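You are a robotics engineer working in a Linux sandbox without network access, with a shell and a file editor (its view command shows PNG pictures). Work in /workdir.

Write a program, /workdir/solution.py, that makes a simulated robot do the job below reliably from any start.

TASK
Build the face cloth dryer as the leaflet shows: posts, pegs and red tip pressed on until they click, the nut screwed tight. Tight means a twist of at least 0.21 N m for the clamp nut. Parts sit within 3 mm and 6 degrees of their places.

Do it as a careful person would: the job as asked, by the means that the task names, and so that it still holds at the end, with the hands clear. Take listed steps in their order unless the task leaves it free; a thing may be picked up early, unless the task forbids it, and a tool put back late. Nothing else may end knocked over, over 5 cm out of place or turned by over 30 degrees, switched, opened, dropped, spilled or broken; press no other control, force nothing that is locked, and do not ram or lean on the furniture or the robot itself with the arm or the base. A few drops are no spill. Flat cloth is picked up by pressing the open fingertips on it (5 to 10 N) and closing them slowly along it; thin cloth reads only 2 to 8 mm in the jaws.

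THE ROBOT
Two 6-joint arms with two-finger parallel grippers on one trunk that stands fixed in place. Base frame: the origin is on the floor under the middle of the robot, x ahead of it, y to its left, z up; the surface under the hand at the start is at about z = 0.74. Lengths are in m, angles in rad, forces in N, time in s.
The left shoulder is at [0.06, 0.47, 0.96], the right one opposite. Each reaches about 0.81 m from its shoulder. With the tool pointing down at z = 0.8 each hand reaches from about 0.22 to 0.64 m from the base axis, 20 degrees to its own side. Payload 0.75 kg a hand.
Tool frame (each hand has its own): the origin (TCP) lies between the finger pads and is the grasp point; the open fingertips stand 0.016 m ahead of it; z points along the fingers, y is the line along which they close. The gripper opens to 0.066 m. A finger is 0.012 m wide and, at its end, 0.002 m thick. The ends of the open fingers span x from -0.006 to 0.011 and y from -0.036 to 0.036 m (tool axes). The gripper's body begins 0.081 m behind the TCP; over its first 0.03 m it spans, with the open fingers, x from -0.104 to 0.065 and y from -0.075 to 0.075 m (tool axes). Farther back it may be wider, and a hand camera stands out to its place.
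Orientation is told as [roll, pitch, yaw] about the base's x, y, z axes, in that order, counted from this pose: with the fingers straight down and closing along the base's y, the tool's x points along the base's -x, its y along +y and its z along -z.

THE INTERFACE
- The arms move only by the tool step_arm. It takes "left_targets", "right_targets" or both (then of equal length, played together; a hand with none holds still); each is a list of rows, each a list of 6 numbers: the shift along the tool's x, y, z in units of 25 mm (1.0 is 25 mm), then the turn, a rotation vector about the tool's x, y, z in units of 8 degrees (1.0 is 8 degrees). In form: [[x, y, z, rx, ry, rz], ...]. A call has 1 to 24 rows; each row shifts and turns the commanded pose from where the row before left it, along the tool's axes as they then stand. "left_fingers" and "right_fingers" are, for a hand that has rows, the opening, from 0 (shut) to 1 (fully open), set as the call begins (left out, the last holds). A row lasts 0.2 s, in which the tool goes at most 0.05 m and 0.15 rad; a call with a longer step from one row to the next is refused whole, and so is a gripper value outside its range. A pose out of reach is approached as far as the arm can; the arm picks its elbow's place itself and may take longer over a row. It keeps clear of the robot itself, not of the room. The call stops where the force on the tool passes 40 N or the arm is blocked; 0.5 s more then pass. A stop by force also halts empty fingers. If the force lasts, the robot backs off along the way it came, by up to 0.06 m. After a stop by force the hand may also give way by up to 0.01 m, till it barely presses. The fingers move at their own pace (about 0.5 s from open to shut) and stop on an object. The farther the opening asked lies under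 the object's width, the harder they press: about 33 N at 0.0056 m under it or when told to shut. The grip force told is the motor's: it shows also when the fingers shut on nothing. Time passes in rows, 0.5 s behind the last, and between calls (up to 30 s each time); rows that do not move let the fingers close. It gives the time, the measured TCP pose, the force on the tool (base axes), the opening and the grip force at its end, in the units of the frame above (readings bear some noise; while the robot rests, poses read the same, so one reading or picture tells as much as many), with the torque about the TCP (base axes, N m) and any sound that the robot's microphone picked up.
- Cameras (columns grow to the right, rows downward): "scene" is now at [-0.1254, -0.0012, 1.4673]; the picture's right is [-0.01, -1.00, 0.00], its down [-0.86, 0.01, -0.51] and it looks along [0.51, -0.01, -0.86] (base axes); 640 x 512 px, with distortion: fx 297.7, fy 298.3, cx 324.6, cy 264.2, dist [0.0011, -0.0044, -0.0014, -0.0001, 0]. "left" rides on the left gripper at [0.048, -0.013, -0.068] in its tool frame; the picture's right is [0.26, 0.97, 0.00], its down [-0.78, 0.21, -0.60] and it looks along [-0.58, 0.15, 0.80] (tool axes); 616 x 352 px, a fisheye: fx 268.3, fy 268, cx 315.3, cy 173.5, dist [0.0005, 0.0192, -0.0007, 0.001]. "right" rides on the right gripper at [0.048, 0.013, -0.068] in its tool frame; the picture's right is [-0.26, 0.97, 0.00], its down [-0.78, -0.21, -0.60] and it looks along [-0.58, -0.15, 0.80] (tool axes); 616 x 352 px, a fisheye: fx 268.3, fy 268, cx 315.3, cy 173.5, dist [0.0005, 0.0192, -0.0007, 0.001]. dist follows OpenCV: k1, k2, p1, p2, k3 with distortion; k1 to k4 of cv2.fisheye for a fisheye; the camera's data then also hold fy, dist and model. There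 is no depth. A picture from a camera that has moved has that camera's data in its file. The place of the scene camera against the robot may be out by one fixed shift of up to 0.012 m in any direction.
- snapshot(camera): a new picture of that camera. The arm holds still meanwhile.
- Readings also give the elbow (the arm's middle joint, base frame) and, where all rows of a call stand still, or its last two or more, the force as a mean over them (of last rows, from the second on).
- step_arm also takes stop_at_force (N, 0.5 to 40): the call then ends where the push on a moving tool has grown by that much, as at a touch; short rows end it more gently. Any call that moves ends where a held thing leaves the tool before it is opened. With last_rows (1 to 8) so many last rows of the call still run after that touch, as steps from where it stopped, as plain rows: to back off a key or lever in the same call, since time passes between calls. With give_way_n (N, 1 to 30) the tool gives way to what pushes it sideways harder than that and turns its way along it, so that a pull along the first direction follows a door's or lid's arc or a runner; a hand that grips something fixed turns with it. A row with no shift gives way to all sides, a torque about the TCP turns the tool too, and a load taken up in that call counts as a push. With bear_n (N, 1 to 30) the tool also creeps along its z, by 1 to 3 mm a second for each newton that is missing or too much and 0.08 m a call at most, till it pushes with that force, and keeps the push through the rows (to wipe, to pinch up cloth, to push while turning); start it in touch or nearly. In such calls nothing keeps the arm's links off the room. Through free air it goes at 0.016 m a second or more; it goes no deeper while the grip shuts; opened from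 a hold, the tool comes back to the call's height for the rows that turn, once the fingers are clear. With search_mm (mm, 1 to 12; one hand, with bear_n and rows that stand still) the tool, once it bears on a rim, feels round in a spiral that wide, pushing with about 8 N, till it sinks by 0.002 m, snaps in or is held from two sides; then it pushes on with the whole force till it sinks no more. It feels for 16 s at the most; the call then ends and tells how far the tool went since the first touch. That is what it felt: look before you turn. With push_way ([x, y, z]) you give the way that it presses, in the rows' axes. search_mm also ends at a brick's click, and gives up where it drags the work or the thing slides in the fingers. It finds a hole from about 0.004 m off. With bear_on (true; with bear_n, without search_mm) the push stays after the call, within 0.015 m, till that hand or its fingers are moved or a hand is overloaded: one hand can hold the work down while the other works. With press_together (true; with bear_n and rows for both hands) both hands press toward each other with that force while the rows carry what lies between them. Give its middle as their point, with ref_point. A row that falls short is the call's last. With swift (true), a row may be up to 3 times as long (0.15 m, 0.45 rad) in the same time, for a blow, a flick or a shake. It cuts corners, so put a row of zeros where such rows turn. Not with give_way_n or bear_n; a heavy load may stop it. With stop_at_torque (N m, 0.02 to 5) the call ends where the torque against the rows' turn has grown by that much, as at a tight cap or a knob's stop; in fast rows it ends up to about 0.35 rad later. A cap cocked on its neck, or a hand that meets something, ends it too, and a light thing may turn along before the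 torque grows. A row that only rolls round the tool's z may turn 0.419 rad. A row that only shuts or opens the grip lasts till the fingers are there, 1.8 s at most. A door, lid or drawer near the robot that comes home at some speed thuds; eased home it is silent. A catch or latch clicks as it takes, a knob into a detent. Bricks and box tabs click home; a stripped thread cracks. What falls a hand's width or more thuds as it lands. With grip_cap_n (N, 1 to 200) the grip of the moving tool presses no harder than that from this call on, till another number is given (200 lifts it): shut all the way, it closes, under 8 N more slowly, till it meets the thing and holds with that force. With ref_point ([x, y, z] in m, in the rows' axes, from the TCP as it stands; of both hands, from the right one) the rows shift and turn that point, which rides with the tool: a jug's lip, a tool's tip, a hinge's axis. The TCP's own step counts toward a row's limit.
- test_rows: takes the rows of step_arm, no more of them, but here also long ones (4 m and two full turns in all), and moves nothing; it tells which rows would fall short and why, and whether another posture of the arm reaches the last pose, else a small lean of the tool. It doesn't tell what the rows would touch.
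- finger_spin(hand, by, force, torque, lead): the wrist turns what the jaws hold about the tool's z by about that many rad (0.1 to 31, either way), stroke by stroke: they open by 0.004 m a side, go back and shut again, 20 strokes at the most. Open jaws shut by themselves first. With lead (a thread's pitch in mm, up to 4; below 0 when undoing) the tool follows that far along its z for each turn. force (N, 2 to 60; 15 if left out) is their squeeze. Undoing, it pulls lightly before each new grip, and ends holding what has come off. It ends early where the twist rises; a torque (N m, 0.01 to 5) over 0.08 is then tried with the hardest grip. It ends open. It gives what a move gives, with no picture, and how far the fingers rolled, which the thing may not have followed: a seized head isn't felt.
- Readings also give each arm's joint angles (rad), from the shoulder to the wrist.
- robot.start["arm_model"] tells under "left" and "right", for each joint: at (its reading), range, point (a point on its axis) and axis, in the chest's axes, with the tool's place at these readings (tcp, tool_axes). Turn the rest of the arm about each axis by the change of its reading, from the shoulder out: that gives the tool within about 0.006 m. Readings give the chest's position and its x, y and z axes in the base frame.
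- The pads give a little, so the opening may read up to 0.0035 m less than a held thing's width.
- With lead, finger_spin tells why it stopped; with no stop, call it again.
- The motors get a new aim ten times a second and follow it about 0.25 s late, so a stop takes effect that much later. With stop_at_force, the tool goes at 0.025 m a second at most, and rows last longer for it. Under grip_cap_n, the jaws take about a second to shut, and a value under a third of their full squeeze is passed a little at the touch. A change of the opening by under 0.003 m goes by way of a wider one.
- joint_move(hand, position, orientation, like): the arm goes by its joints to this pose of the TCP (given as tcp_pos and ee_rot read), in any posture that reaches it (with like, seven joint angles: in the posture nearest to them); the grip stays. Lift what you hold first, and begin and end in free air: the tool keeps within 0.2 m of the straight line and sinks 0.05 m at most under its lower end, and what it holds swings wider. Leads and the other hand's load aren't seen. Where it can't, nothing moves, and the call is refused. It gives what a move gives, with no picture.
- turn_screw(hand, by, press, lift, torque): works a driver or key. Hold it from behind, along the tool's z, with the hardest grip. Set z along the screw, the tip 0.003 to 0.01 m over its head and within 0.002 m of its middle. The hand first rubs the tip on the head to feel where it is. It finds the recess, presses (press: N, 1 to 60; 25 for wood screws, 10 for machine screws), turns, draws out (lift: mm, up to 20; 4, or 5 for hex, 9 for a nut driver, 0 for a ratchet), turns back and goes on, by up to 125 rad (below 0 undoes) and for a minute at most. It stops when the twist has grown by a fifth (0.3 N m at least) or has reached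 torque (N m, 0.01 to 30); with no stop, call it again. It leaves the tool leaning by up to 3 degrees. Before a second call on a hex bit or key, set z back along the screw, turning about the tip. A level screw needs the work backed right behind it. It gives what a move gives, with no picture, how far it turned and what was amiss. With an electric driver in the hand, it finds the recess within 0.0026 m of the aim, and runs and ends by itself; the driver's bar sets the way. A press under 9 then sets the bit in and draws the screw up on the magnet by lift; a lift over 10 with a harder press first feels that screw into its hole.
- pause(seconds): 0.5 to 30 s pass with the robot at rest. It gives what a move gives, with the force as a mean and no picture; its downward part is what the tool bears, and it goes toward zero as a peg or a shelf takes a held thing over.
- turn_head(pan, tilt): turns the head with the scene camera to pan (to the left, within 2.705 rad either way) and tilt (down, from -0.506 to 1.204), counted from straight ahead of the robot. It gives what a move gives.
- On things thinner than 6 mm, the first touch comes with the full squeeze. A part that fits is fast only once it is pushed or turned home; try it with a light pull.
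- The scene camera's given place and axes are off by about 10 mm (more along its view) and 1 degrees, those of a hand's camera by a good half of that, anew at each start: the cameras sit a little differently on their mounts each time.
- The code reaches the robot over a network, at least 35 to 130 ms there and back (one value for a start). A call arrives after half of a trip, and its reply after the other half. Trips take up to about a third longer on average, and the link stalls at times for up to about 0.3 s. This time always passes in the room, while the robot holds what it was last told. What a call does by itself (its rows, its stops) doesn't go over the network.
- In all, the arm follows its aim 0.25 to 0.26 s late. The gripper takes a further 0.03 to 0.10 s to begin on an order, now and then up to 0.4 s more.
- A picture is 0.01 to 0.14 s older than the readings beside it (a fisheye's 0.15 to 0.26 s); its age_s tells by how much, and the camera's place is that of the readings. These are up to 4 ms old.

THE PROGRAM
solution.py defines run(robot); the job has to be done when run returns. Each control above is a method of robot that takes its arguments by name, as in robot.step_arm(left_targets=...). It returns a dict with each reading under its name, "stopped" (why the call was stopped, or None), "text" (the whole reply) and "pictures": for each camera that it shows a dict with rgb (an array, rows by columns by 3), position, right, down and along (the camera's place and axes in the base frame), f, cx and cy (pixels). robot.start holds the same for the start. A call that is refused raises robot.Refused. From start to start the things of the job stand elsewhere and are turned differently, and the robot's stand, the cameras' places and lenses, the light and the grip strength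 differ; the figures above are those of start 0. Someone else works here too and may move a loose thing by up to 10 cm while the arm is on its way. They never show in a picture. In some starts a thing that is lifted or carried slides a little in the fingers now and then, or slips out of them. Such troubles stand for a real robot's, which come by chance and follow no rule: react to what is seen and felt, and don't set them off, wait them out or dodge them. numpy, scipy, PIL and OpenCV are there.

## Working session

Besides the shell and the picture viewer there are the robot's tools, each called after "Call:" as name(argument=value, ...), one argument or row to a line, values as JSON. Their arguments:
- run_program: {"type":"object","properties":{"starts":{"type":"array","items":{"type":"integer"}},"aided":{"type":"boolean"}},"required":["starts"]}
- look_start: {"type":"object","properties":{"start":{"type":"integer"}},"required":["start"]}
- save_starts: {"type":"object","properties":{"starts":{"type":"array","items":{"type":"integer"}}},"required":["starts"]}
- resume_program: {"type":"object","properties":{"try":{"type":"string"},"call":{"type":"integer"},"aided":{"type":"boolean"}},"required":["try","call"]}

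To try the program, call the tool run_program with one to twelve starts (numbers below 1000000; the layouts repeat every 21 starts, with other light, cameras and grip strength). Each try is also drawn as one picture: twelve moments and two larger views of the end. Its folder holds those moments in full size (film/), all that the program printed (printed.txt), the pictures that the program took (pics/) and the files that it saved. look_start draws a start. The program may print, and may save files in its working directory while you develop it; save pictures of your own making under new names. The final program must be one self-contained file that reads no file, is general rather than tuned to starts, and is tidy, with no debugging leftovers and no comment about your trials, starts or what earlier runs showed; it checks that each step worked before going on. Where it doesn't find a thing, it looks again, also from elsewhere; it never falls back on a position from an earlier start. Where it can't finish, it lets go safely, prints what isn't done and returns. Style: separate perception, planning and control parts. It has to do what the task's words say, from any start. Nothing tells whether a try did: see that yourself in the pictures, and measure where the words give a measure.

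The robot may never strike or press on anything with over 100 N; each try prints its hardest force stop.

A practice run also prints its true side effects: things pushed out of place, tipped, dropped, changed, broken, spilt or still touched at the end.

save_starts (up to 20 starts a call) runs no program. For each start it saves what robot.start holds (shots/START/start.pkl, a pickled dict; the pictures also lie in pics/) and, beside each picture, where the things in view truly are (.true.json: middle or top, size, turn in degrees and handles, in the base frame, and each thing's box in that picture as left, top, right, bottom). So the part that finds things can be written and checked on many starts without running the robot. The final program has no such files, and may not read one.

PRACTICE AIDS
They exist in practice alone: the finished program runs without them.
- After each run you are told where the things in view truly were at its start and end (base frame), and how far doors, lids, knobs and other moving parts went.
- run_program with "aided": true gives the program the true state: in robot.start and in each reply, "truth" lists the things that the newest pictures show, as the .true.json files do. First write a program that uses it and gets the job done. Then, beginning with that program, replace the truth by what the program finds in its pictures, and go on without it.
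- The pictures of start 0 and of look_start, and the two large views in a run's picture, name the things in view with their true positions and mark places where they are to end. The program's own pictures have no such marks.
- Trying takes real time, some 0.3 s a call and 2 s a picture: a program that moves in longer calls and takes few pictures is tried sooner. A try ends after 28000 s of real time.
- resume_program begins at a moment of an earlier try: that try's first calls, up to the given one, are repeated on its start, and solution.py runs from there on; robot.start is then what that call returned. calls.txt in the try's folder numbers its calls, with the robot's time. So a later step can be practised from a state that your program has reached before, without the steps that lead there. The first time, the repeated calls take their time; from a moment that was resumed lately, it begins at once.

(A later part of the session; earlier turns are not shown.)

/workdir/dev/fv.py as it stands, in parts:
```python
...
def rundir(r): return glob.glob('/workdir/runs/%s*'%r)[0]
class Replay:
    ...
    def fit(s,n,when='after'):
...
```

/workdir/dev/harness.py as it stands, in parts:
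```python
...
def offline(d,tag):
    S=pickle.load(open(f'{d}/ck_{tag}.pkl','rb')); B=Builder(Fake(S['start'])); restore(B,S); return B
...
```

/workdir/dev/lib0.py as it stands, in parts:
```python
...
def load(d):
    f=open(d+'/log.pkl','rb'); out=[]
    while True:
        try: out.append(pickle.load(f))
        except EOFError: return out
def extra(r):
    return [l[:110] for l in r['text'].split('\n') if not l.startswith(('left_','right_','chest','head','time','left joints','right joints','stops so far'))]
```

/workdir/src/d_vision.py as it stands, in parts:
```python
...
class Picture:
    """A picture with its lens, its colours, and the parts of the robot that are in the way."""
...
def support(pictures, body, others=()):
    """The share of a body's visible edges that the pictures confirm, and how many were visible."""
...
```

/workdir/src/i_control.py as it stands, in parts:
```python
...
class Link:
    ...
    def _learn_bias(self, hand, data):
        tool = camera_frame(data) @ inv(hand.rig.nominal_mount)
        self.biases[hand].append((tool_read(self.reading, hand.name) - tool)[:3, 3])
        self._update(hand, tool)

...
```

View /workdir/v/a.png

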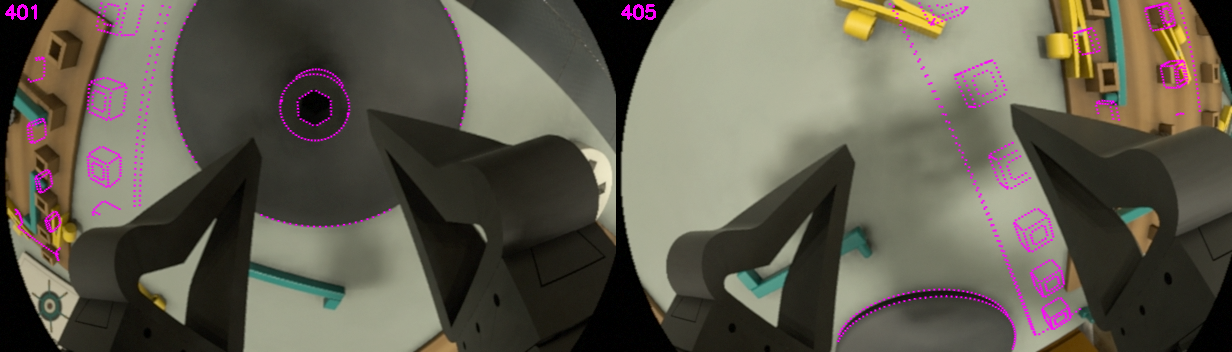

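```bash
cd /workdir/dev; python - <<'E'
from fv import *
R=Replay('021_start8'); W=R.B.world; ims=[];ns=[]
for f in R.F:
    if 170<f['n']<402:
        _,pics,b=R.fit(f['n']); s=support(pics,W.rack,[]); print(f['n'],b[0].name,np.round(s,2),end=' | ')
E
grep -E "^\[(2[0-9][0-9]|30[0-9]) " ../runs/021_start8/notes.txt | tail -8 | cut -c1-250; grep -n "^def support" -A22 ../src/d_vision.py
```

```text
179 arm [ 0.22 36.  ] | 194 arm [  0.25 269.  ] | 196 cover [0. 0.] | 211 cover [0. 0.] | 219 cover [0. 0.] | 232 cover [ 0.07 66.  ] | 234 nut [0. 0.] | 247 nut [ 0.26 41.  ] | 251 nut [0. 0.] | 264 nut [  0.04 548.  ] | 266 red tip [  0.3 141. ] | 281 red tip [0. 0.] | 284 foot [  0.13 451.  ] | 299 foot [  0.13 472.  ] | 302 foot [  0.11 507.  ] | 317 foot [  0.09 460.  ] | 320 foot [  0.12 552.  ] | 338 foot [  0.1 459. ] | 341 foot [  0.14 565.  ] | 359 foot [  0.11 456.  ] | 362 foot [  0.13 530.  ] | 380 foot [  0.12 446.  ] | 383 foot [  0.11 535.  ] | 401 foot [  0.13 440.  ] | [264 513s 58c]  tidy red tip [0.533 0.045 0.748] later 1.2
[266 519s 59c]   look red tip 0.96 [-1.5 -0.3  0.9 -4.   0.1 -0.4]
[273 527s 59c]   grip red tip left miss [2.4 0.3 1.6] width 16.7/17.0
[284 546s 60c]   look foot 0.71 [-0.3  0.3 -0.4 -0.1 -0.   0.3]
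[288 551s 60c]   grip foot right miss [0.2 0.5 0.8] width 28.8/29.2
[299 562s 60c]   foot 0.70 [ 0.391 -0.131  0.739]
[302 564s 60c]   look foot 0.67 [-0.1 -0.2 -0.3  0.2 -0.2  0.7]
[306 569s 60c]   grip foot right miss [-1.  -0.1 -0.4] width 29.4/29.2
433:def support(pictures, body, others=()):
434-    """The share of a body's visible edges that the pictures confirm, and how many were visible."""
435-    confirmed = visible = 0
436-    for picture in pictures:
437-        edges = Edges(picture, body.shape, body.pose, in_the_way(picture, body, others))
438-        if len(edges):
439-            found, weight = picture.find_edges(edges.pixels, edges.normals, 1.5)
440-            weight = weight * (np.abs(found) < 0.8)
441-            if body.colour not in (None, "white", "wood"):
442-                within = picture.lookup(picture.colour(body.colour), edges.pixels - 2 * edges.normals)
443-                weight = weight * np.where(edges.outline, ramp(within, 0.1, 0.4), 1)
444-            confirmed, visible = confirmed + weight @ edges.shares(body.middle) * len(edges), visible + len(edges)
445-    return confirmed / max(visible, 1), visible
```

```bash
cd /workdir/dev; python - <<'E'
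from fv import *
d=rundir('021_start8'); B=offline(d,'survey'); W=B.world; L=load(d)
for n,(name,k,r) in enumerate(L[:180]):
    if 'left_tcp_pos' in r: B.link.reading=r; F=max(np.linalg.norm(r['left_force']),np.linalg.norm(r['right_force']))
    if extra(r) and name!='snapshot': print('\n',n,extra(r))
    if name=='snapshot' and k['camera']!='scene':
        h=W.hands[k['camera']=='right']; data=r['pictures'][h.name]; B.link._learn_bias(h,data); p=Picture(data,h.rig,h.joints,h.opening); s=support([p],W.rack,[])
        if s[1]>300: print(n,h.name[0],'%.2f'%s[0],end=' | ')
E
```

```text
14 l 0.65 | 19 l 0.71 | 24 l 0.61 | 28 r 0.81 | 30 r 0.71 | 32 r 0.77 | 36 r 0.71 | 38 r 0.74 | 40 r 0.59 | 44 r 0.73 | 46 r 0.70 | 51 l 0.53 | 56 l 0.51 | 64 r 0.80 | 66 r 0.77 | 68 r 0.54 | 70 r 0.44 | 73 r 0.72 | 75 r 0.59 | 
 91 ['heard: thud']
124 l 0.68 | 130 l 0.71 | 133 r 0.60 | 135 r 0.76 | 137 r 0.71 | 139 r 0.58 | 142 r 0.44 | 144 r 0.46 | 147 l 0.64 | 150 l 0.47 | 165 r 0.68 | 167 r 0.37 | 169 r 0.70 | 171 r 0.64 | 173 r 0.77 | 176 r 0.50 | 
```

```bash
cd /workdir/runs; f(){ awk -v a=$2 -v b=$3 '{n=substr($1,2)+0; if(n>=a&&n<=b) print}' 021_start$1/notes.txt | grep -v CHECK | cut -c1-150 | sed 's/ [0-9]*s [0-9]*c\]//; s/  */ /g'; echo; }; f 4 196 204; f 4 546 575; f 5 456 457; f 5 486 492; f 0 590 606; f 0 620 690 | head -26; cd ../dev; python - <<'E'
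from harness import *
L=load('/workdir/runs/021_start5')
for n in (456,457,486,487,488,489,490,491): r=L[n][2]; print(n,L[n][0],r.get('left_tcp_pos'),r.get('left_opening'),extra(r))
E
```

```text
[200 joint [0.8 0. ] [ 0.2 0.5 0.8 0.1 -0. -0.1] [0. 0. 0. 0. 0. 0.] astray [ 1. 2.6 44.5 0.2 -0.7 -0.5]
[201 joint [0.79 0. ] [-0. -0. -0. 0. -0. 0.1] [0. 0. 0. 0. 0. 0.] astray [ 1. 2.5 44.5 0.2 -0.7 -0.4]
[201 !! trying again: the dish and the foot are not seen as expected

[547 joint [0.67 0.95] [ 0.1 -0.2 -0. -0.2 0. -0.1] [ 0.4 -0.3 -0.3 0. 0. -0. ] astray [-0.6 -0. 42.2 0. 0.1 0.1]
[549 before [ 0.3 -0.3 35.8 0.2 -0.2 -0.1]
[550 lower [-0.6 -0.2 30.1 0.1 0.2 0. ]
[551 drive [-1.1 -0.3 8.8 -0.2 0.9 0.1]
[552 press 4 [-0.4 0.4 6.7 0.4 0.9 0.7]
[553 press 8 [-0.3 0.6 4.9 0.6 0.8 0.8]
[558 joint [0.77 0.88] [-0.2 -0.2 -0.2 -0.3 0.3 -0.2] [ 0.5 -1.1 0.4 0.2 -0.2 -0.4] astray [-0.1 0.2 4.5 1.2 1.6 1.1]
[558 RESULT hub True clicks 0 [-0.1 0.2 4.5 1.2 1.6 1.1]
[558 !! trying again: the hub is not down on its seat
[558 pick hub 0.01 right [[0.17, 0.01]]
[564 look hub 0.91 [ 0.8 0.2 -3.5 1. -0.8 -0.2]
[570 grip hub right miss [-0.1 -1.5 1.1] width 26.5/28.0
[571 !! trying again: there is no free way for the right arm

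[456 grip dish left miss [-1. -0.3 0.3] width 38.7/40.6
[457 !! trying again: the dish slipped out of the left hand
[457 search ['dish'] [0.417 0.203] [0.697 0.483]

[486 grip dish left miss [-0.3 0. -0.2] width 38.7/40.6
[488 step_arm ['stopped in row 3 (left hand): the held thing left the tool; the commanded pose is now the measured one']
[488 !! trying again: the dish slipped out of the left hand
[488 search ['dish'] [0.42 0.188] [0.7 0.468]

[590 stir [ 2.4 -0.5 15.1 0.3 0.3 0.1]
[593 joint [0.65 0.75] [ 0. -0.2 0.7 -0.4 0. -0.3] [-0.1 -0.1 0.7 0.8 -0.3 -1.9] astray [ 0.9 1.8 23.2 -0.4 -1.5 1.7]
[598 before [ 0. 0.2 19.4 -0.1 0.1 -0. ]
[599 lower [ 1. -0.3 15.6 0.3 0.5 0.3]
[600 stir [ 1.7 -0.1 15.4 0.4 0.4 0. ]
[601 stir [ 2.4 -0.2 15.3 0.3 0.4 -0.1]
[604 joint [0.66 0.75] [ 0.2 0.5 -0.8 0.1 0.7 -0.3] [ 0. 0.2 -0.6 0.1 0.1 0.2] astray [ 1.2 0.4 21.4 -0.7 -0.1 -0.7]

[620 !! trying again: the arm does not go in
[620 direct 0.09 handover inf
[626 joint [0.76 0.75] [-0. -0.6 1.1 -0.6 0.2 -0.6] [ 0.1 -0. 0.6 -0.1 -0.2 -0.8] astray [ 1.9 1.1 36.7 -0.2 -0.5 0.2]
[629 joint [0.75 0.73] [ -14.4 -93.4 10.2 -177.1 27.9 8.6] [-0.1 -0.3 0.7 0.1 -0. 0.2] astray [ 96.7 0.3 31.4 -0.2 179.6 
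[630 !! trying again: the arm has turned in the fingers
[630 direct inf handover 3.92
[639 meet arm 0.69 [-0.3 0.3 -5.4 0.1 -0.3 0.4]
[645 grip arm left miss [1.5 0.1 0.1] width 5.3/11.1
[647 !! trying again: the fingers missed the arm
[647 direct inf handover 2.84
[655 meet arm 0.76 [ 0.2 -0.6 -1.1 -0.4 0.3 1.4]
[659 grip arm left miss [-0.7 0. 0.7] width 9.0/9.9
[661 direct inf handover 1.55
[669 meet arm 0.66 [-1.3 -1.1 0.6 -1. -2.5 -5.1]
[673 grip arm right miss [ 1.2 0.4 -0.2] width 8.9/8.6
[675 direct 0.14 handover inf
[683 joint [0.44 0.82] [-15. -93.5 9. 177.1 -27.3 10.9] [ 0.2 0.1 -1. -0.2 0.1 -0.2] astray [ 95.6 -2.3 44.6 -0.9 179.2 11.7]
[685 joint [0.77 0.81] [-0.5 -4.4 -1.5 2.2 10.1 0. ] [ 0.3 -0.1 -0.7 0. -0.2 -0.4] astray [ 99.7 -1.5 43.5 -1.2 179.8 -4.8]
[685 !! trying again: the arm has turned in the fingers
[685 direct inf handover inf
[685 !! trying again: the hands cannot meet to pass the arm
[685 direct inf handover inf
[685 !! trying again: the hands cannot meet to pass the arm
[685 direct inf handover inf
[685 !! trying again: the hands cannot meet to pass the arm
[685 direct inf handover inf
456 step_arm [0.5657, 0.3431, 0.7735] 0.0387 []
457 step_arm [0.5621, 0.3433, 0.8041] 0.0 []
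486 step_arm [0.562, 0.3439, 0.7742] 0.0387 []
487 step_arm [0.5614, 0.3436, 0.8086] 0.0402 []
488 step_arm [0.5628, 0.3279, 0.8289] 0.0 ['stopped in row 3 (left hand): the held thing left the tool; the commanded pose is now the measured one']
489 joint_move [0.5624, 0.3267, 0.8287] 0.0 []
490 step_arm [0.5639, 0.3264, 0.8682] 0.0 []
491 step_arm [0.5706, 0.3793, 0.8738] 0.0 []
```

```bash
cd /workdir/dev; python - <<'E'
from harness import *
for s,h in((2,'left'),(6,'left'),(4,'right')):
    L=load('/workdir/runs/021_start%d'%s)
    for n,(name,k,r) in enumerate(L):
        if name=='finger_spin' and n<846:
            for m in (n-1,n): r=L[m][2]; print(s,m,L[m][0][:6],r['time'],r[h+'_tcp_pos'],r[h+'_ee_rot'],r[h+'_opening'],r[h+'_joint angles'][-2:],r[h+'_force'],extra(r)[-3:])
E
python fv.py 021_start4 825 831 839 846 z=300 c=8 raw=1 w=110 at=[0,0,0]
```

```text
2 557 step_a 830.8 [0.3414, 0.0698, 1.0744] [-0.063, 0.008, -1.072] 0.0302 [1.883, -0.12] [9.2, -13.4, 12.2] []
2 558 finger 852.5 [0.3418, 0.0649, 1.0684] [0.073, -0.028, 2.337] 0.0063 [1.873, -2.99] [2.0, -5.4, 1.6] ['fingers rolled: 2.443', 'strokes: 2', 'stopped: the grip shut on nothing']
6 573 step_a 800.0 [0.3531, 0.0928, 1.073] [-0.052, 0.057, -0.29] 0.0303 [1.834, 0.611] [-8.5, 8.1, -5.4] []
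6 574 finger 822.8 [0.3592, 0.0899, 1.0754] [0.065, -0.033, 2.566] 0.0 [1.854, -2.822] [3.5, -3.7, 1.0] ['fingers rolled: 3.316', 'strokes: 2', 'stopped: the grip shut on nothing']
6 581 step_a 829.3 [0.3546, 0.0943, 1.0622] [0.084, 0.039, 2.585] 0.0 [1.662, -2.815] [1.0, -0.5, 38.7] []
6 582 finger 831.4 [0.3533, 0.0955, 1.0632] [0.056, -0.047, 2.579] 0.0 [1.799, -2.812] [0.5, -0.2, 10.7] ['fingers rolled: 0.0', 'strokes: 0', 'stopped: the jaws are shut, and hold nothing']
4 827 step_a 1314.0 [0.3504, -0.0901, 1.0684] [0.026, 0.03, -0.093] 0.0309 [1.777, 1.002] [3.3, 5.5, 3.5] []
4 828 finger 1345.4 [0.3513, -0.0903, 1.108] [-0.018, 0.032, -1.293] 0.066 [1.969, 2.21] [-2.7, -3.2, -4.8] ['stopped: the force on the tool changed by as much as was asked; the commanded pose is now the measured one', 'fingers rolled: 1.571', 'strokes: 2']
4 835 step_a 1351.5 [0.3481, -0.0917, 1.0584] [-0.005, 0.026, -1.3] 0.066 [1.723, 2.213] [-4.2, -5.1, -1.1] []
4 836 finger 1395.5 [0.3508, -0.0924, 1.098] [-0.009, 0.017, -1.524] 0.066 [1.901, 2.436] [-3.8, -4.7, -5.3] ['stopped: the force on the tool changed by as much as was asked; the commanded pose is now the measured one', 'fingers rolled: 0.035', 'strokes: 2']
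4 842 step_a 1400.4 [0.3478, -0.0923, 1.0607] [-0.002, 0.037, -1.532] 0.066 [1.705, 2.443] [8.1, 10.8, 4.0] []
4 843 finger 1439.3 [0.3491, -0.0944, 1.1052] [0.03, 0.021, -0.854] 0.066 [1.881, 1.766] [-5.0, -6.1, -6.4] ['stopped: the force on the tool changed by as much as was asked; the commanded pose is now the measured one', 'fingers rolled: 0.733', 'strokes: 1']
```

View /workdir/v/a.png

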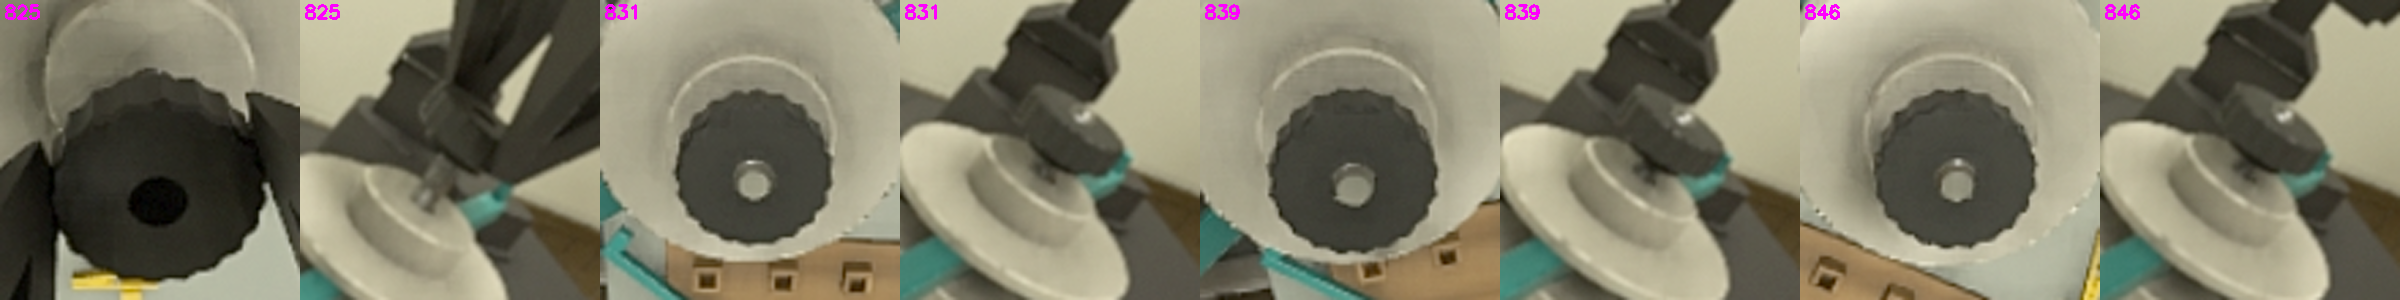

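```bash
cd /workdir; ls; ls src dev; wc -c src/*; cat src/i_control.py
```

```text
dev
pics
runs
shots
solution.py
src
start0
v
dev:
__pycache__
all.sh
arm0.py
cal0.pkl
cal21.pkl
cal42.pkl
core.py
ed.py
fit0.py
found0.pkl
fv.py
go.sh
harness.py
jd.py
kin0.py
lib0.py
mock.py
pk.py
plot.py
rd.py
rig0.pkl
rig0b.pkl
sf.py
shapes0.py
sr.py
sum.py
sv.py
sw.py
t1.py
t10.py
t11.py
t12.py
t13.py
t14.py
t15.py
t16.py
t17.py
t18.py
t19.py
t2.py
t20.py
t21.py
t22.py
t23.py
t3.py
t30.py
t4.py
t40.py
t41.py
t42.py
t43.py
t44.py
t45.py
t5.py
t50.py
t51.py
t52.py
t6.py
t60.py
t61.py
t62.py
t63.py
t64.py
t65.py
t66.py
t67.py
t7.py
t8.py
t9.py
top.py
view.py

src:
a_geometry.py
b_kinematics.py
c_shapes.py
d_vision.py
e_search.py
f_clearance.py
g_parts.py
h_planner.py
i_control.py
j_scout.py
k_task.py
 14289 src/a_geometry.py
  3412 src/b_kinematics.py
  6415 src/c_shapes.py
 23442 src/d_vision.py
 16254 src/e_search.py
  9153 src/f_clearance.py
  8626 src/g_parts.py
 21461 src/h_planner.py
 13012 src/i_control.py
  8960 src/j_scout.py
 23896 src/k_task.py
148920 total


# ======================================================================
# Control: moving the arms and the fingers
# ======================================================================

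UPRIGHT = np.diag([-1.0, 1, -1])
CAMERA_PLACE = np.array([47.55, 12.6, -67.8]) * MM


def mirror(side):
    """The signs that turn the joint readings of an arm into its chain's angles."""
    return np.array([-1, 1, 1, -1, 1, -1]) if side == "left" else np.ones(6)


def tool_read(reading, side):
    turn = Rotation.from_euler("xyz", reading[side + "_ee_rot"]).as_matrix()
    return frame(turn @ UPRIGHT, reading[side + "_tcp_pos"])


def make_hands(start):
    hands = []
    for side, sign in (("left", -1), ("right", 1)):
        chain = Chain(np.add(start["chest position"], start["arm_model"][side]["point"][1]))
        mount = inv(tool_read(start, side)) @ camera_frame(start["pictures"][side])
        mount[:3, 3] = CAMERA_PLACE * [1, sign, 1]
        hands.append(Hand(side, Rig(mount, chain)))
    hands[0].other, hands[1].other = hands[1], hands[0]
    return hands


class Servo:
    """Drives one arm. Its joints are springs, and trail their aims by an amount that depends on their last move."""

    ROW_SHIFT, ROW_TURN = 0.044, 0.135
    STIFFNESS = np.array([73, 250, 230, 57, 100, 13.5])
    STRAIGHT_WRIST = 0.13

    def __init__(self, link, hand):
        self.link, self.hand, self.chain = link, hand, hand.rig.chain
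        self.forget_aim()

    def usual_trail(self, q):
        """Aim less reading, for joints that go down (first row) and up (second row)."""
        reach = np.linalg.norm((self.chain.links(q)[1][0] - self.chain.shoulder)[:2])
        return np.array([[-1, -58 * reach, -18, -3, -2, -1], [2, -3, 0, 3, 2, 2]]) * 1e-3

    def forget_aim(self):
        """After a stop, the robot has set an aim of its own."""
        self.trail = self.usual_trail(self.hand.joints)
        self.aim, self.aim_known = self.hand.joints + self.trail.mean(0), False

    def _jump(self, aim):
        """Set the aim by a move of the joints; False if that is refused."""
        T = self.chain.tool(aim)
        try:
            reply = self.link.call("joint_move", hand=self.hand.name, position=T[:3, 3].tolist(),
                                   orientation=Rotation.from_matrix(T[:3, :3] @ UPRIGHT).as_euler("xyz").tolist(),
                                   like=np.insert(aim * mirror(self.hand.name), 2, 0).tolist())
        except self.link.robot.Refused:
            return False
        self.aim, self.aim_known = aim, True
        if reply["stopped"]:
            self.forget_aim()
        self.link.check_loads()
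        return self.aim_known

    def _step(self, rows, opening=None, **options):
        """Tell why the rows were not all played, if so."""
        side = self.hand.name
        if opening is not None:
            options[side + "_fingers"] = float(np.clip(opening / WIDE_OPEN, 0, 1))
        reply = self.link.call("step_arm", **{side + "_targets": np.asarray(rows, float).tolist()}, **options)
        stopped = reply["stopped"] or ("out of reach" if "out of reach" in reply["text"] else None)
        if stopped:
            self.forget_aim()
        self.link.check_loads()
        return stopped

    def _play(self, aims, opening=None, **options):
        """Lead the aim through these postures in rows that are short enough; tell why it stopped, if it did."""
        poses = [self.chain.tool(self.aim)]
        for start, end in zip([self.aim] + list(aims), aims):
            for count in range(int(np.abs(end - start).max() / 0.2) + 1, 200):
                way = self.chain.links(np.linspace(start, end, count + 1))[2]
                steps = np.array([offset(a, b) for a, b in zip(way[1:], way)])
                if (np.linalg.norm(steps.reshape(-1, 2, 3), axis=2) < [self.ROW_SHIFT, self.ROW_TURN]).all():
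                    break
            poses += list(way[1:])
        steps = [inv(a) @ b for a, b in zip(poses, poses[1:])]
        rows = [np.r_[step[:3, 3] / 0.025, rotvec(step[:3, :3]) / (8 * DEG)] for step in steps]
        self.aim = aims[-1]
        for first in range(0, len(rows), 24):
            stopped = self._step(rows[first:first + 24], None if first else opening, **options)
            if stopped:
                return stopped
        return None

    def _glide(self, aim, opening):
        """Lead the aim straight to a posture; by the joints while the wrist is too straight for rows."""
        start, way = self.aim, aim - self.aim
        enter, leave = np.sort((np.array([-1, 1]) * self.STRAIGHT_WRIST - start[4]) / (way[4] or 1e-9)).clip(0, 1)
        if enter == leave:
            return self._play([aim] * 2, opening)
        stopped = self._play([start + enter * way], opening) if enter or opening is not None else None
        for share in np.linspace(enter, leave, int((leave - enter) * np.abs(way).max() / 0.5) + 2)[1:]:
            if not stopped and not self._jump(start + share * way):
                stopped = self._play([start + share * way]) if self.aim_known else "a move of the joints failed"
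        return stopped or (self._play([aim] * 2) if leave < 1 else None)

    def follow(self, path, opening=None):
        """Go along a path of postures through free air; tell why it stopped, if it did."""
        if not self.aim_known:
            self._jump(self.aim)
        for before, q in zip([self.hand.joints] + path, path):
            self.trail = self.usual_trail(q)
            stopped, opening = self._glide(q + np.where(q > before, self.trail[1], self.trail[0]), opening), None
            if stopped:
                return stopped
        return None

    def _postures(self, tools):
        postures = [self.hand.joints]
        for tool in tools:
            postures.append(self.hand.nearest(tool, postures[-1]))
        if not (np.isfinite(postures).all() and (postures[-1] > Chain.LOW).all() and (postures[-1] < Chain.HIGH).all()):
            raise Trouble(f"the {self.hand.name} arm cannot reach there")
        return postures[1:]

    def line(self, goal, step=0.012, opening=None, learn=True):
        """Move the tool straight to a frame; tell why it stopped, if it did."""
        hand = self.hand
        twist = offset(goal, hand.tool)
        count = int(max(np.linalg.norm(twist[:3]) / step, np.linalg.norm(twist[3:]) / 0.1)) + 1
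        postures = self._postures([nudge(hand.tool, twist * i / count) for i in range(1, count + 1)])
        way = postures[-1] - hand.joints
        rising, moving = (way > 0).astype(int), np.abs(way) > 0.8e-3
        held_back = np.clip(self.aim - hand.joints, *self.trail) + hand.joints - postures[-1]
        trail = np.where(moving, self.trail[rising, range(6)], held_back)
        stopped = self._play([q + trail for q in postures + postures[-1:]], opening)
        if learn and not stopped:
            self.trail[rising, range(6)] += moving * np.clip(0.7 * (postures[-1] - hand.joints), -0.02, 0.02)
        return stopped

    def settle(self, goal, tolerance, tries=3, point=FINGERTIP):
        """Correct until a point of the tool is where the goal puts it; tolerance along x, y and z of the base."""
        for _ in range(tries):
            miss = apply(goal, point) - apply(self.hand.tool, point)
            if np.linalg.norm(miss / tolerance) < 1 and np.linalg.norm(offset(goal, self.hand.tool)[3:]) < 1 * DEG:
                break
            if self.line(goal):
                raise Trouble(f"the {self.hand.name} hand is blocked")

    def press(self, point, forces, tools=None):
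        """Push through a point with one force after another, by aiming past these tool frames or the present one."""
        tools = [self.hand.tool] * len(forces) if tools is None else tools
        self.trail, aims = self.usual_trail(self.hand.joints), []
        for q, tool, force in zip(self._postures(tools), tools, forces):
            torques = self.chain.jacobian(q).T @ np.r_[force, np.cross(point - tool[:3, 3], force)]
            aims.append(q + self.trail.mean(0) + torques / self.STIFFNESS)
        return self._play(aims)

    def relax(self):
        """Take the strain out of an arm that is held by what it grips or touches."""
        self.press(np.zeros(3), np.zeros((2, 3)))

    def fingers(self, opening):
        self._step(np.zeros((1, 6)), opening)

    def spin(self, **arguments):
        """Turn what the fingers hold, stroke by stroke; give the robot's report."""
        reply = self.link.call("finger_spin", hand=self.hand.name, **arguments)
        self.forget_aim()
        self._jump(self.aim)
        return reply["text"]


class Link:
    """Passes calls to the robot and keeps the hands' state in step with its readings.

    The tool's reading is steadier than those of the joints, but has a constant bias, which the
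    camera's place that comes with a picture is free of.
    """

    def __init__(self, robot, hands):
        self.robot, self.hands, self.reading = robot, hands, robot.start
        self.clicks = 0
        self.biases = {hand: [] for hand in hands}
        for hand in hands:
            self._learn_bias(hand, robot.start["pictures"][hand.name])

    def _update(self, hand, tool):
        angles = np.delete(self.reading[hand.name + "_joint angles"], 2) * mirror(hand.name)
        exact = hand.rig.chain.nearest(tool, angles)
        hand.joints = exact if np.isfinite(exact).all() else angles
        hand.opening = self.reading[hand.name + "_opening"]
        if hand.load:
            hand.load.pose = hand.tool @ inv(hand.grip)

    def _learn_bias(self, hand, data):
        tool = camera_frame(data) @ inv(hand.rig.nominal_mount)
        self.biases[hand].append((tool_read(self.reading, hand.name) - tool)[:3, 3])
        self._update(hand, tool)

    def call(self, control, **arguments):
        self.reading = reply = getattr(self.robot, control)(**arguments)
        self.clicks += any(sound in str(reply.get("heard")) for sound in ("snap", "click"))
        note("     ", control, extra(reply)) if extra(reply) else None
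        for hand in self.hands:
            self._update(hand, shift(*-np.median(self.biases[hand], 0)) @ tool_read(reply, hand.name))
        return reply

    def check_loads(self):
        for hand in self.hands:
            if hand.load and hand.opening < hand.width - 6 * MM:
                part, hand.load = hand.load, None
                part.lose()
                raise Trouble(f"the {part.name} slipped out of the {hand.name} hand")

    def picture(self, hand):
        data = self.robot.snapshot(camera=hand.name)["pictures"][hand.name]
        self._learn_bias(hand, data)
        return Picture(data, hand.rig, hand.joints, hand.opening, hand.other.bodies())

    def scene_picture(self, pan, tilt):
        self.call("turn_head", pan=pan, tilt=tilt)
        data = self.robot.snapshot(camera="scene")["pictures"]["scene"]
        return Picture(data, Rig(camera_frame(data)))


class Mover:
    """Takes the arms through free air, round the things and round each other."""

    def __init__(self, link, world, rng):
        self.world, self.rng = world, rng
        self.servos = {hand: Servo(link, hand) for hand in world.hands}

    def _plan(self, hand, goal, opening, obstacles, may_send_away):
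        """A free path, and whether the fingers may take their opening at once."""
        present, path = hand.opening, None
        at_once = opening is not None and (opening < present or hand.room(hand.joints[None], obstacles, 0.04)[0] > 0.03)
        for last_try in (not may_send_away, True):
            hand.opening = max(opening, present) if at_once else present
            if last_try or hand.room(goal[None], hand.other.bodies())[0] > 15 * MM:
                path = find_path(hand, goal, obstacles + hand.other.bodies(), self.world.front_edge, self.rng)
            hand.opening = present
            if path:
                return path, at_once
            if last_try:
                raise Trouble(f"there is no free way for the {hand.name} arm")
            self.rest(hand.other)

    def travel(self, hand, goal, opening=None, also_avoid=(), may_send_away=True):
        for _ in range(3):
            path, at_once = self._plan(hand, goal, opening, self.world.obstacles(hand.load) + list(also_avoid), may_send_away)
            stopped = self.servos[hand].follow(path, opening if at_once else None)
            if not stopped:
                if opening is not None and not at_once:
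                    self.servos[hand].fingers(opening)
                return
        raise Trouble(f"the {hand.name} arm stopped on its way: {stopped}")

    def rest(self, hand):
        if np.abs(hand.joints - hand.rest).max() > 0.1:
            self.travel(hand, hand.rest, may_send_away=False)

    def make_room(self, hand, postures):
        """Send the other arm to rest if it is near any of these postures."""
        if hand.room(np.array(postures), hand.other.bodies()).min() < 25 * MM:
            self.rest(hand.other)
```

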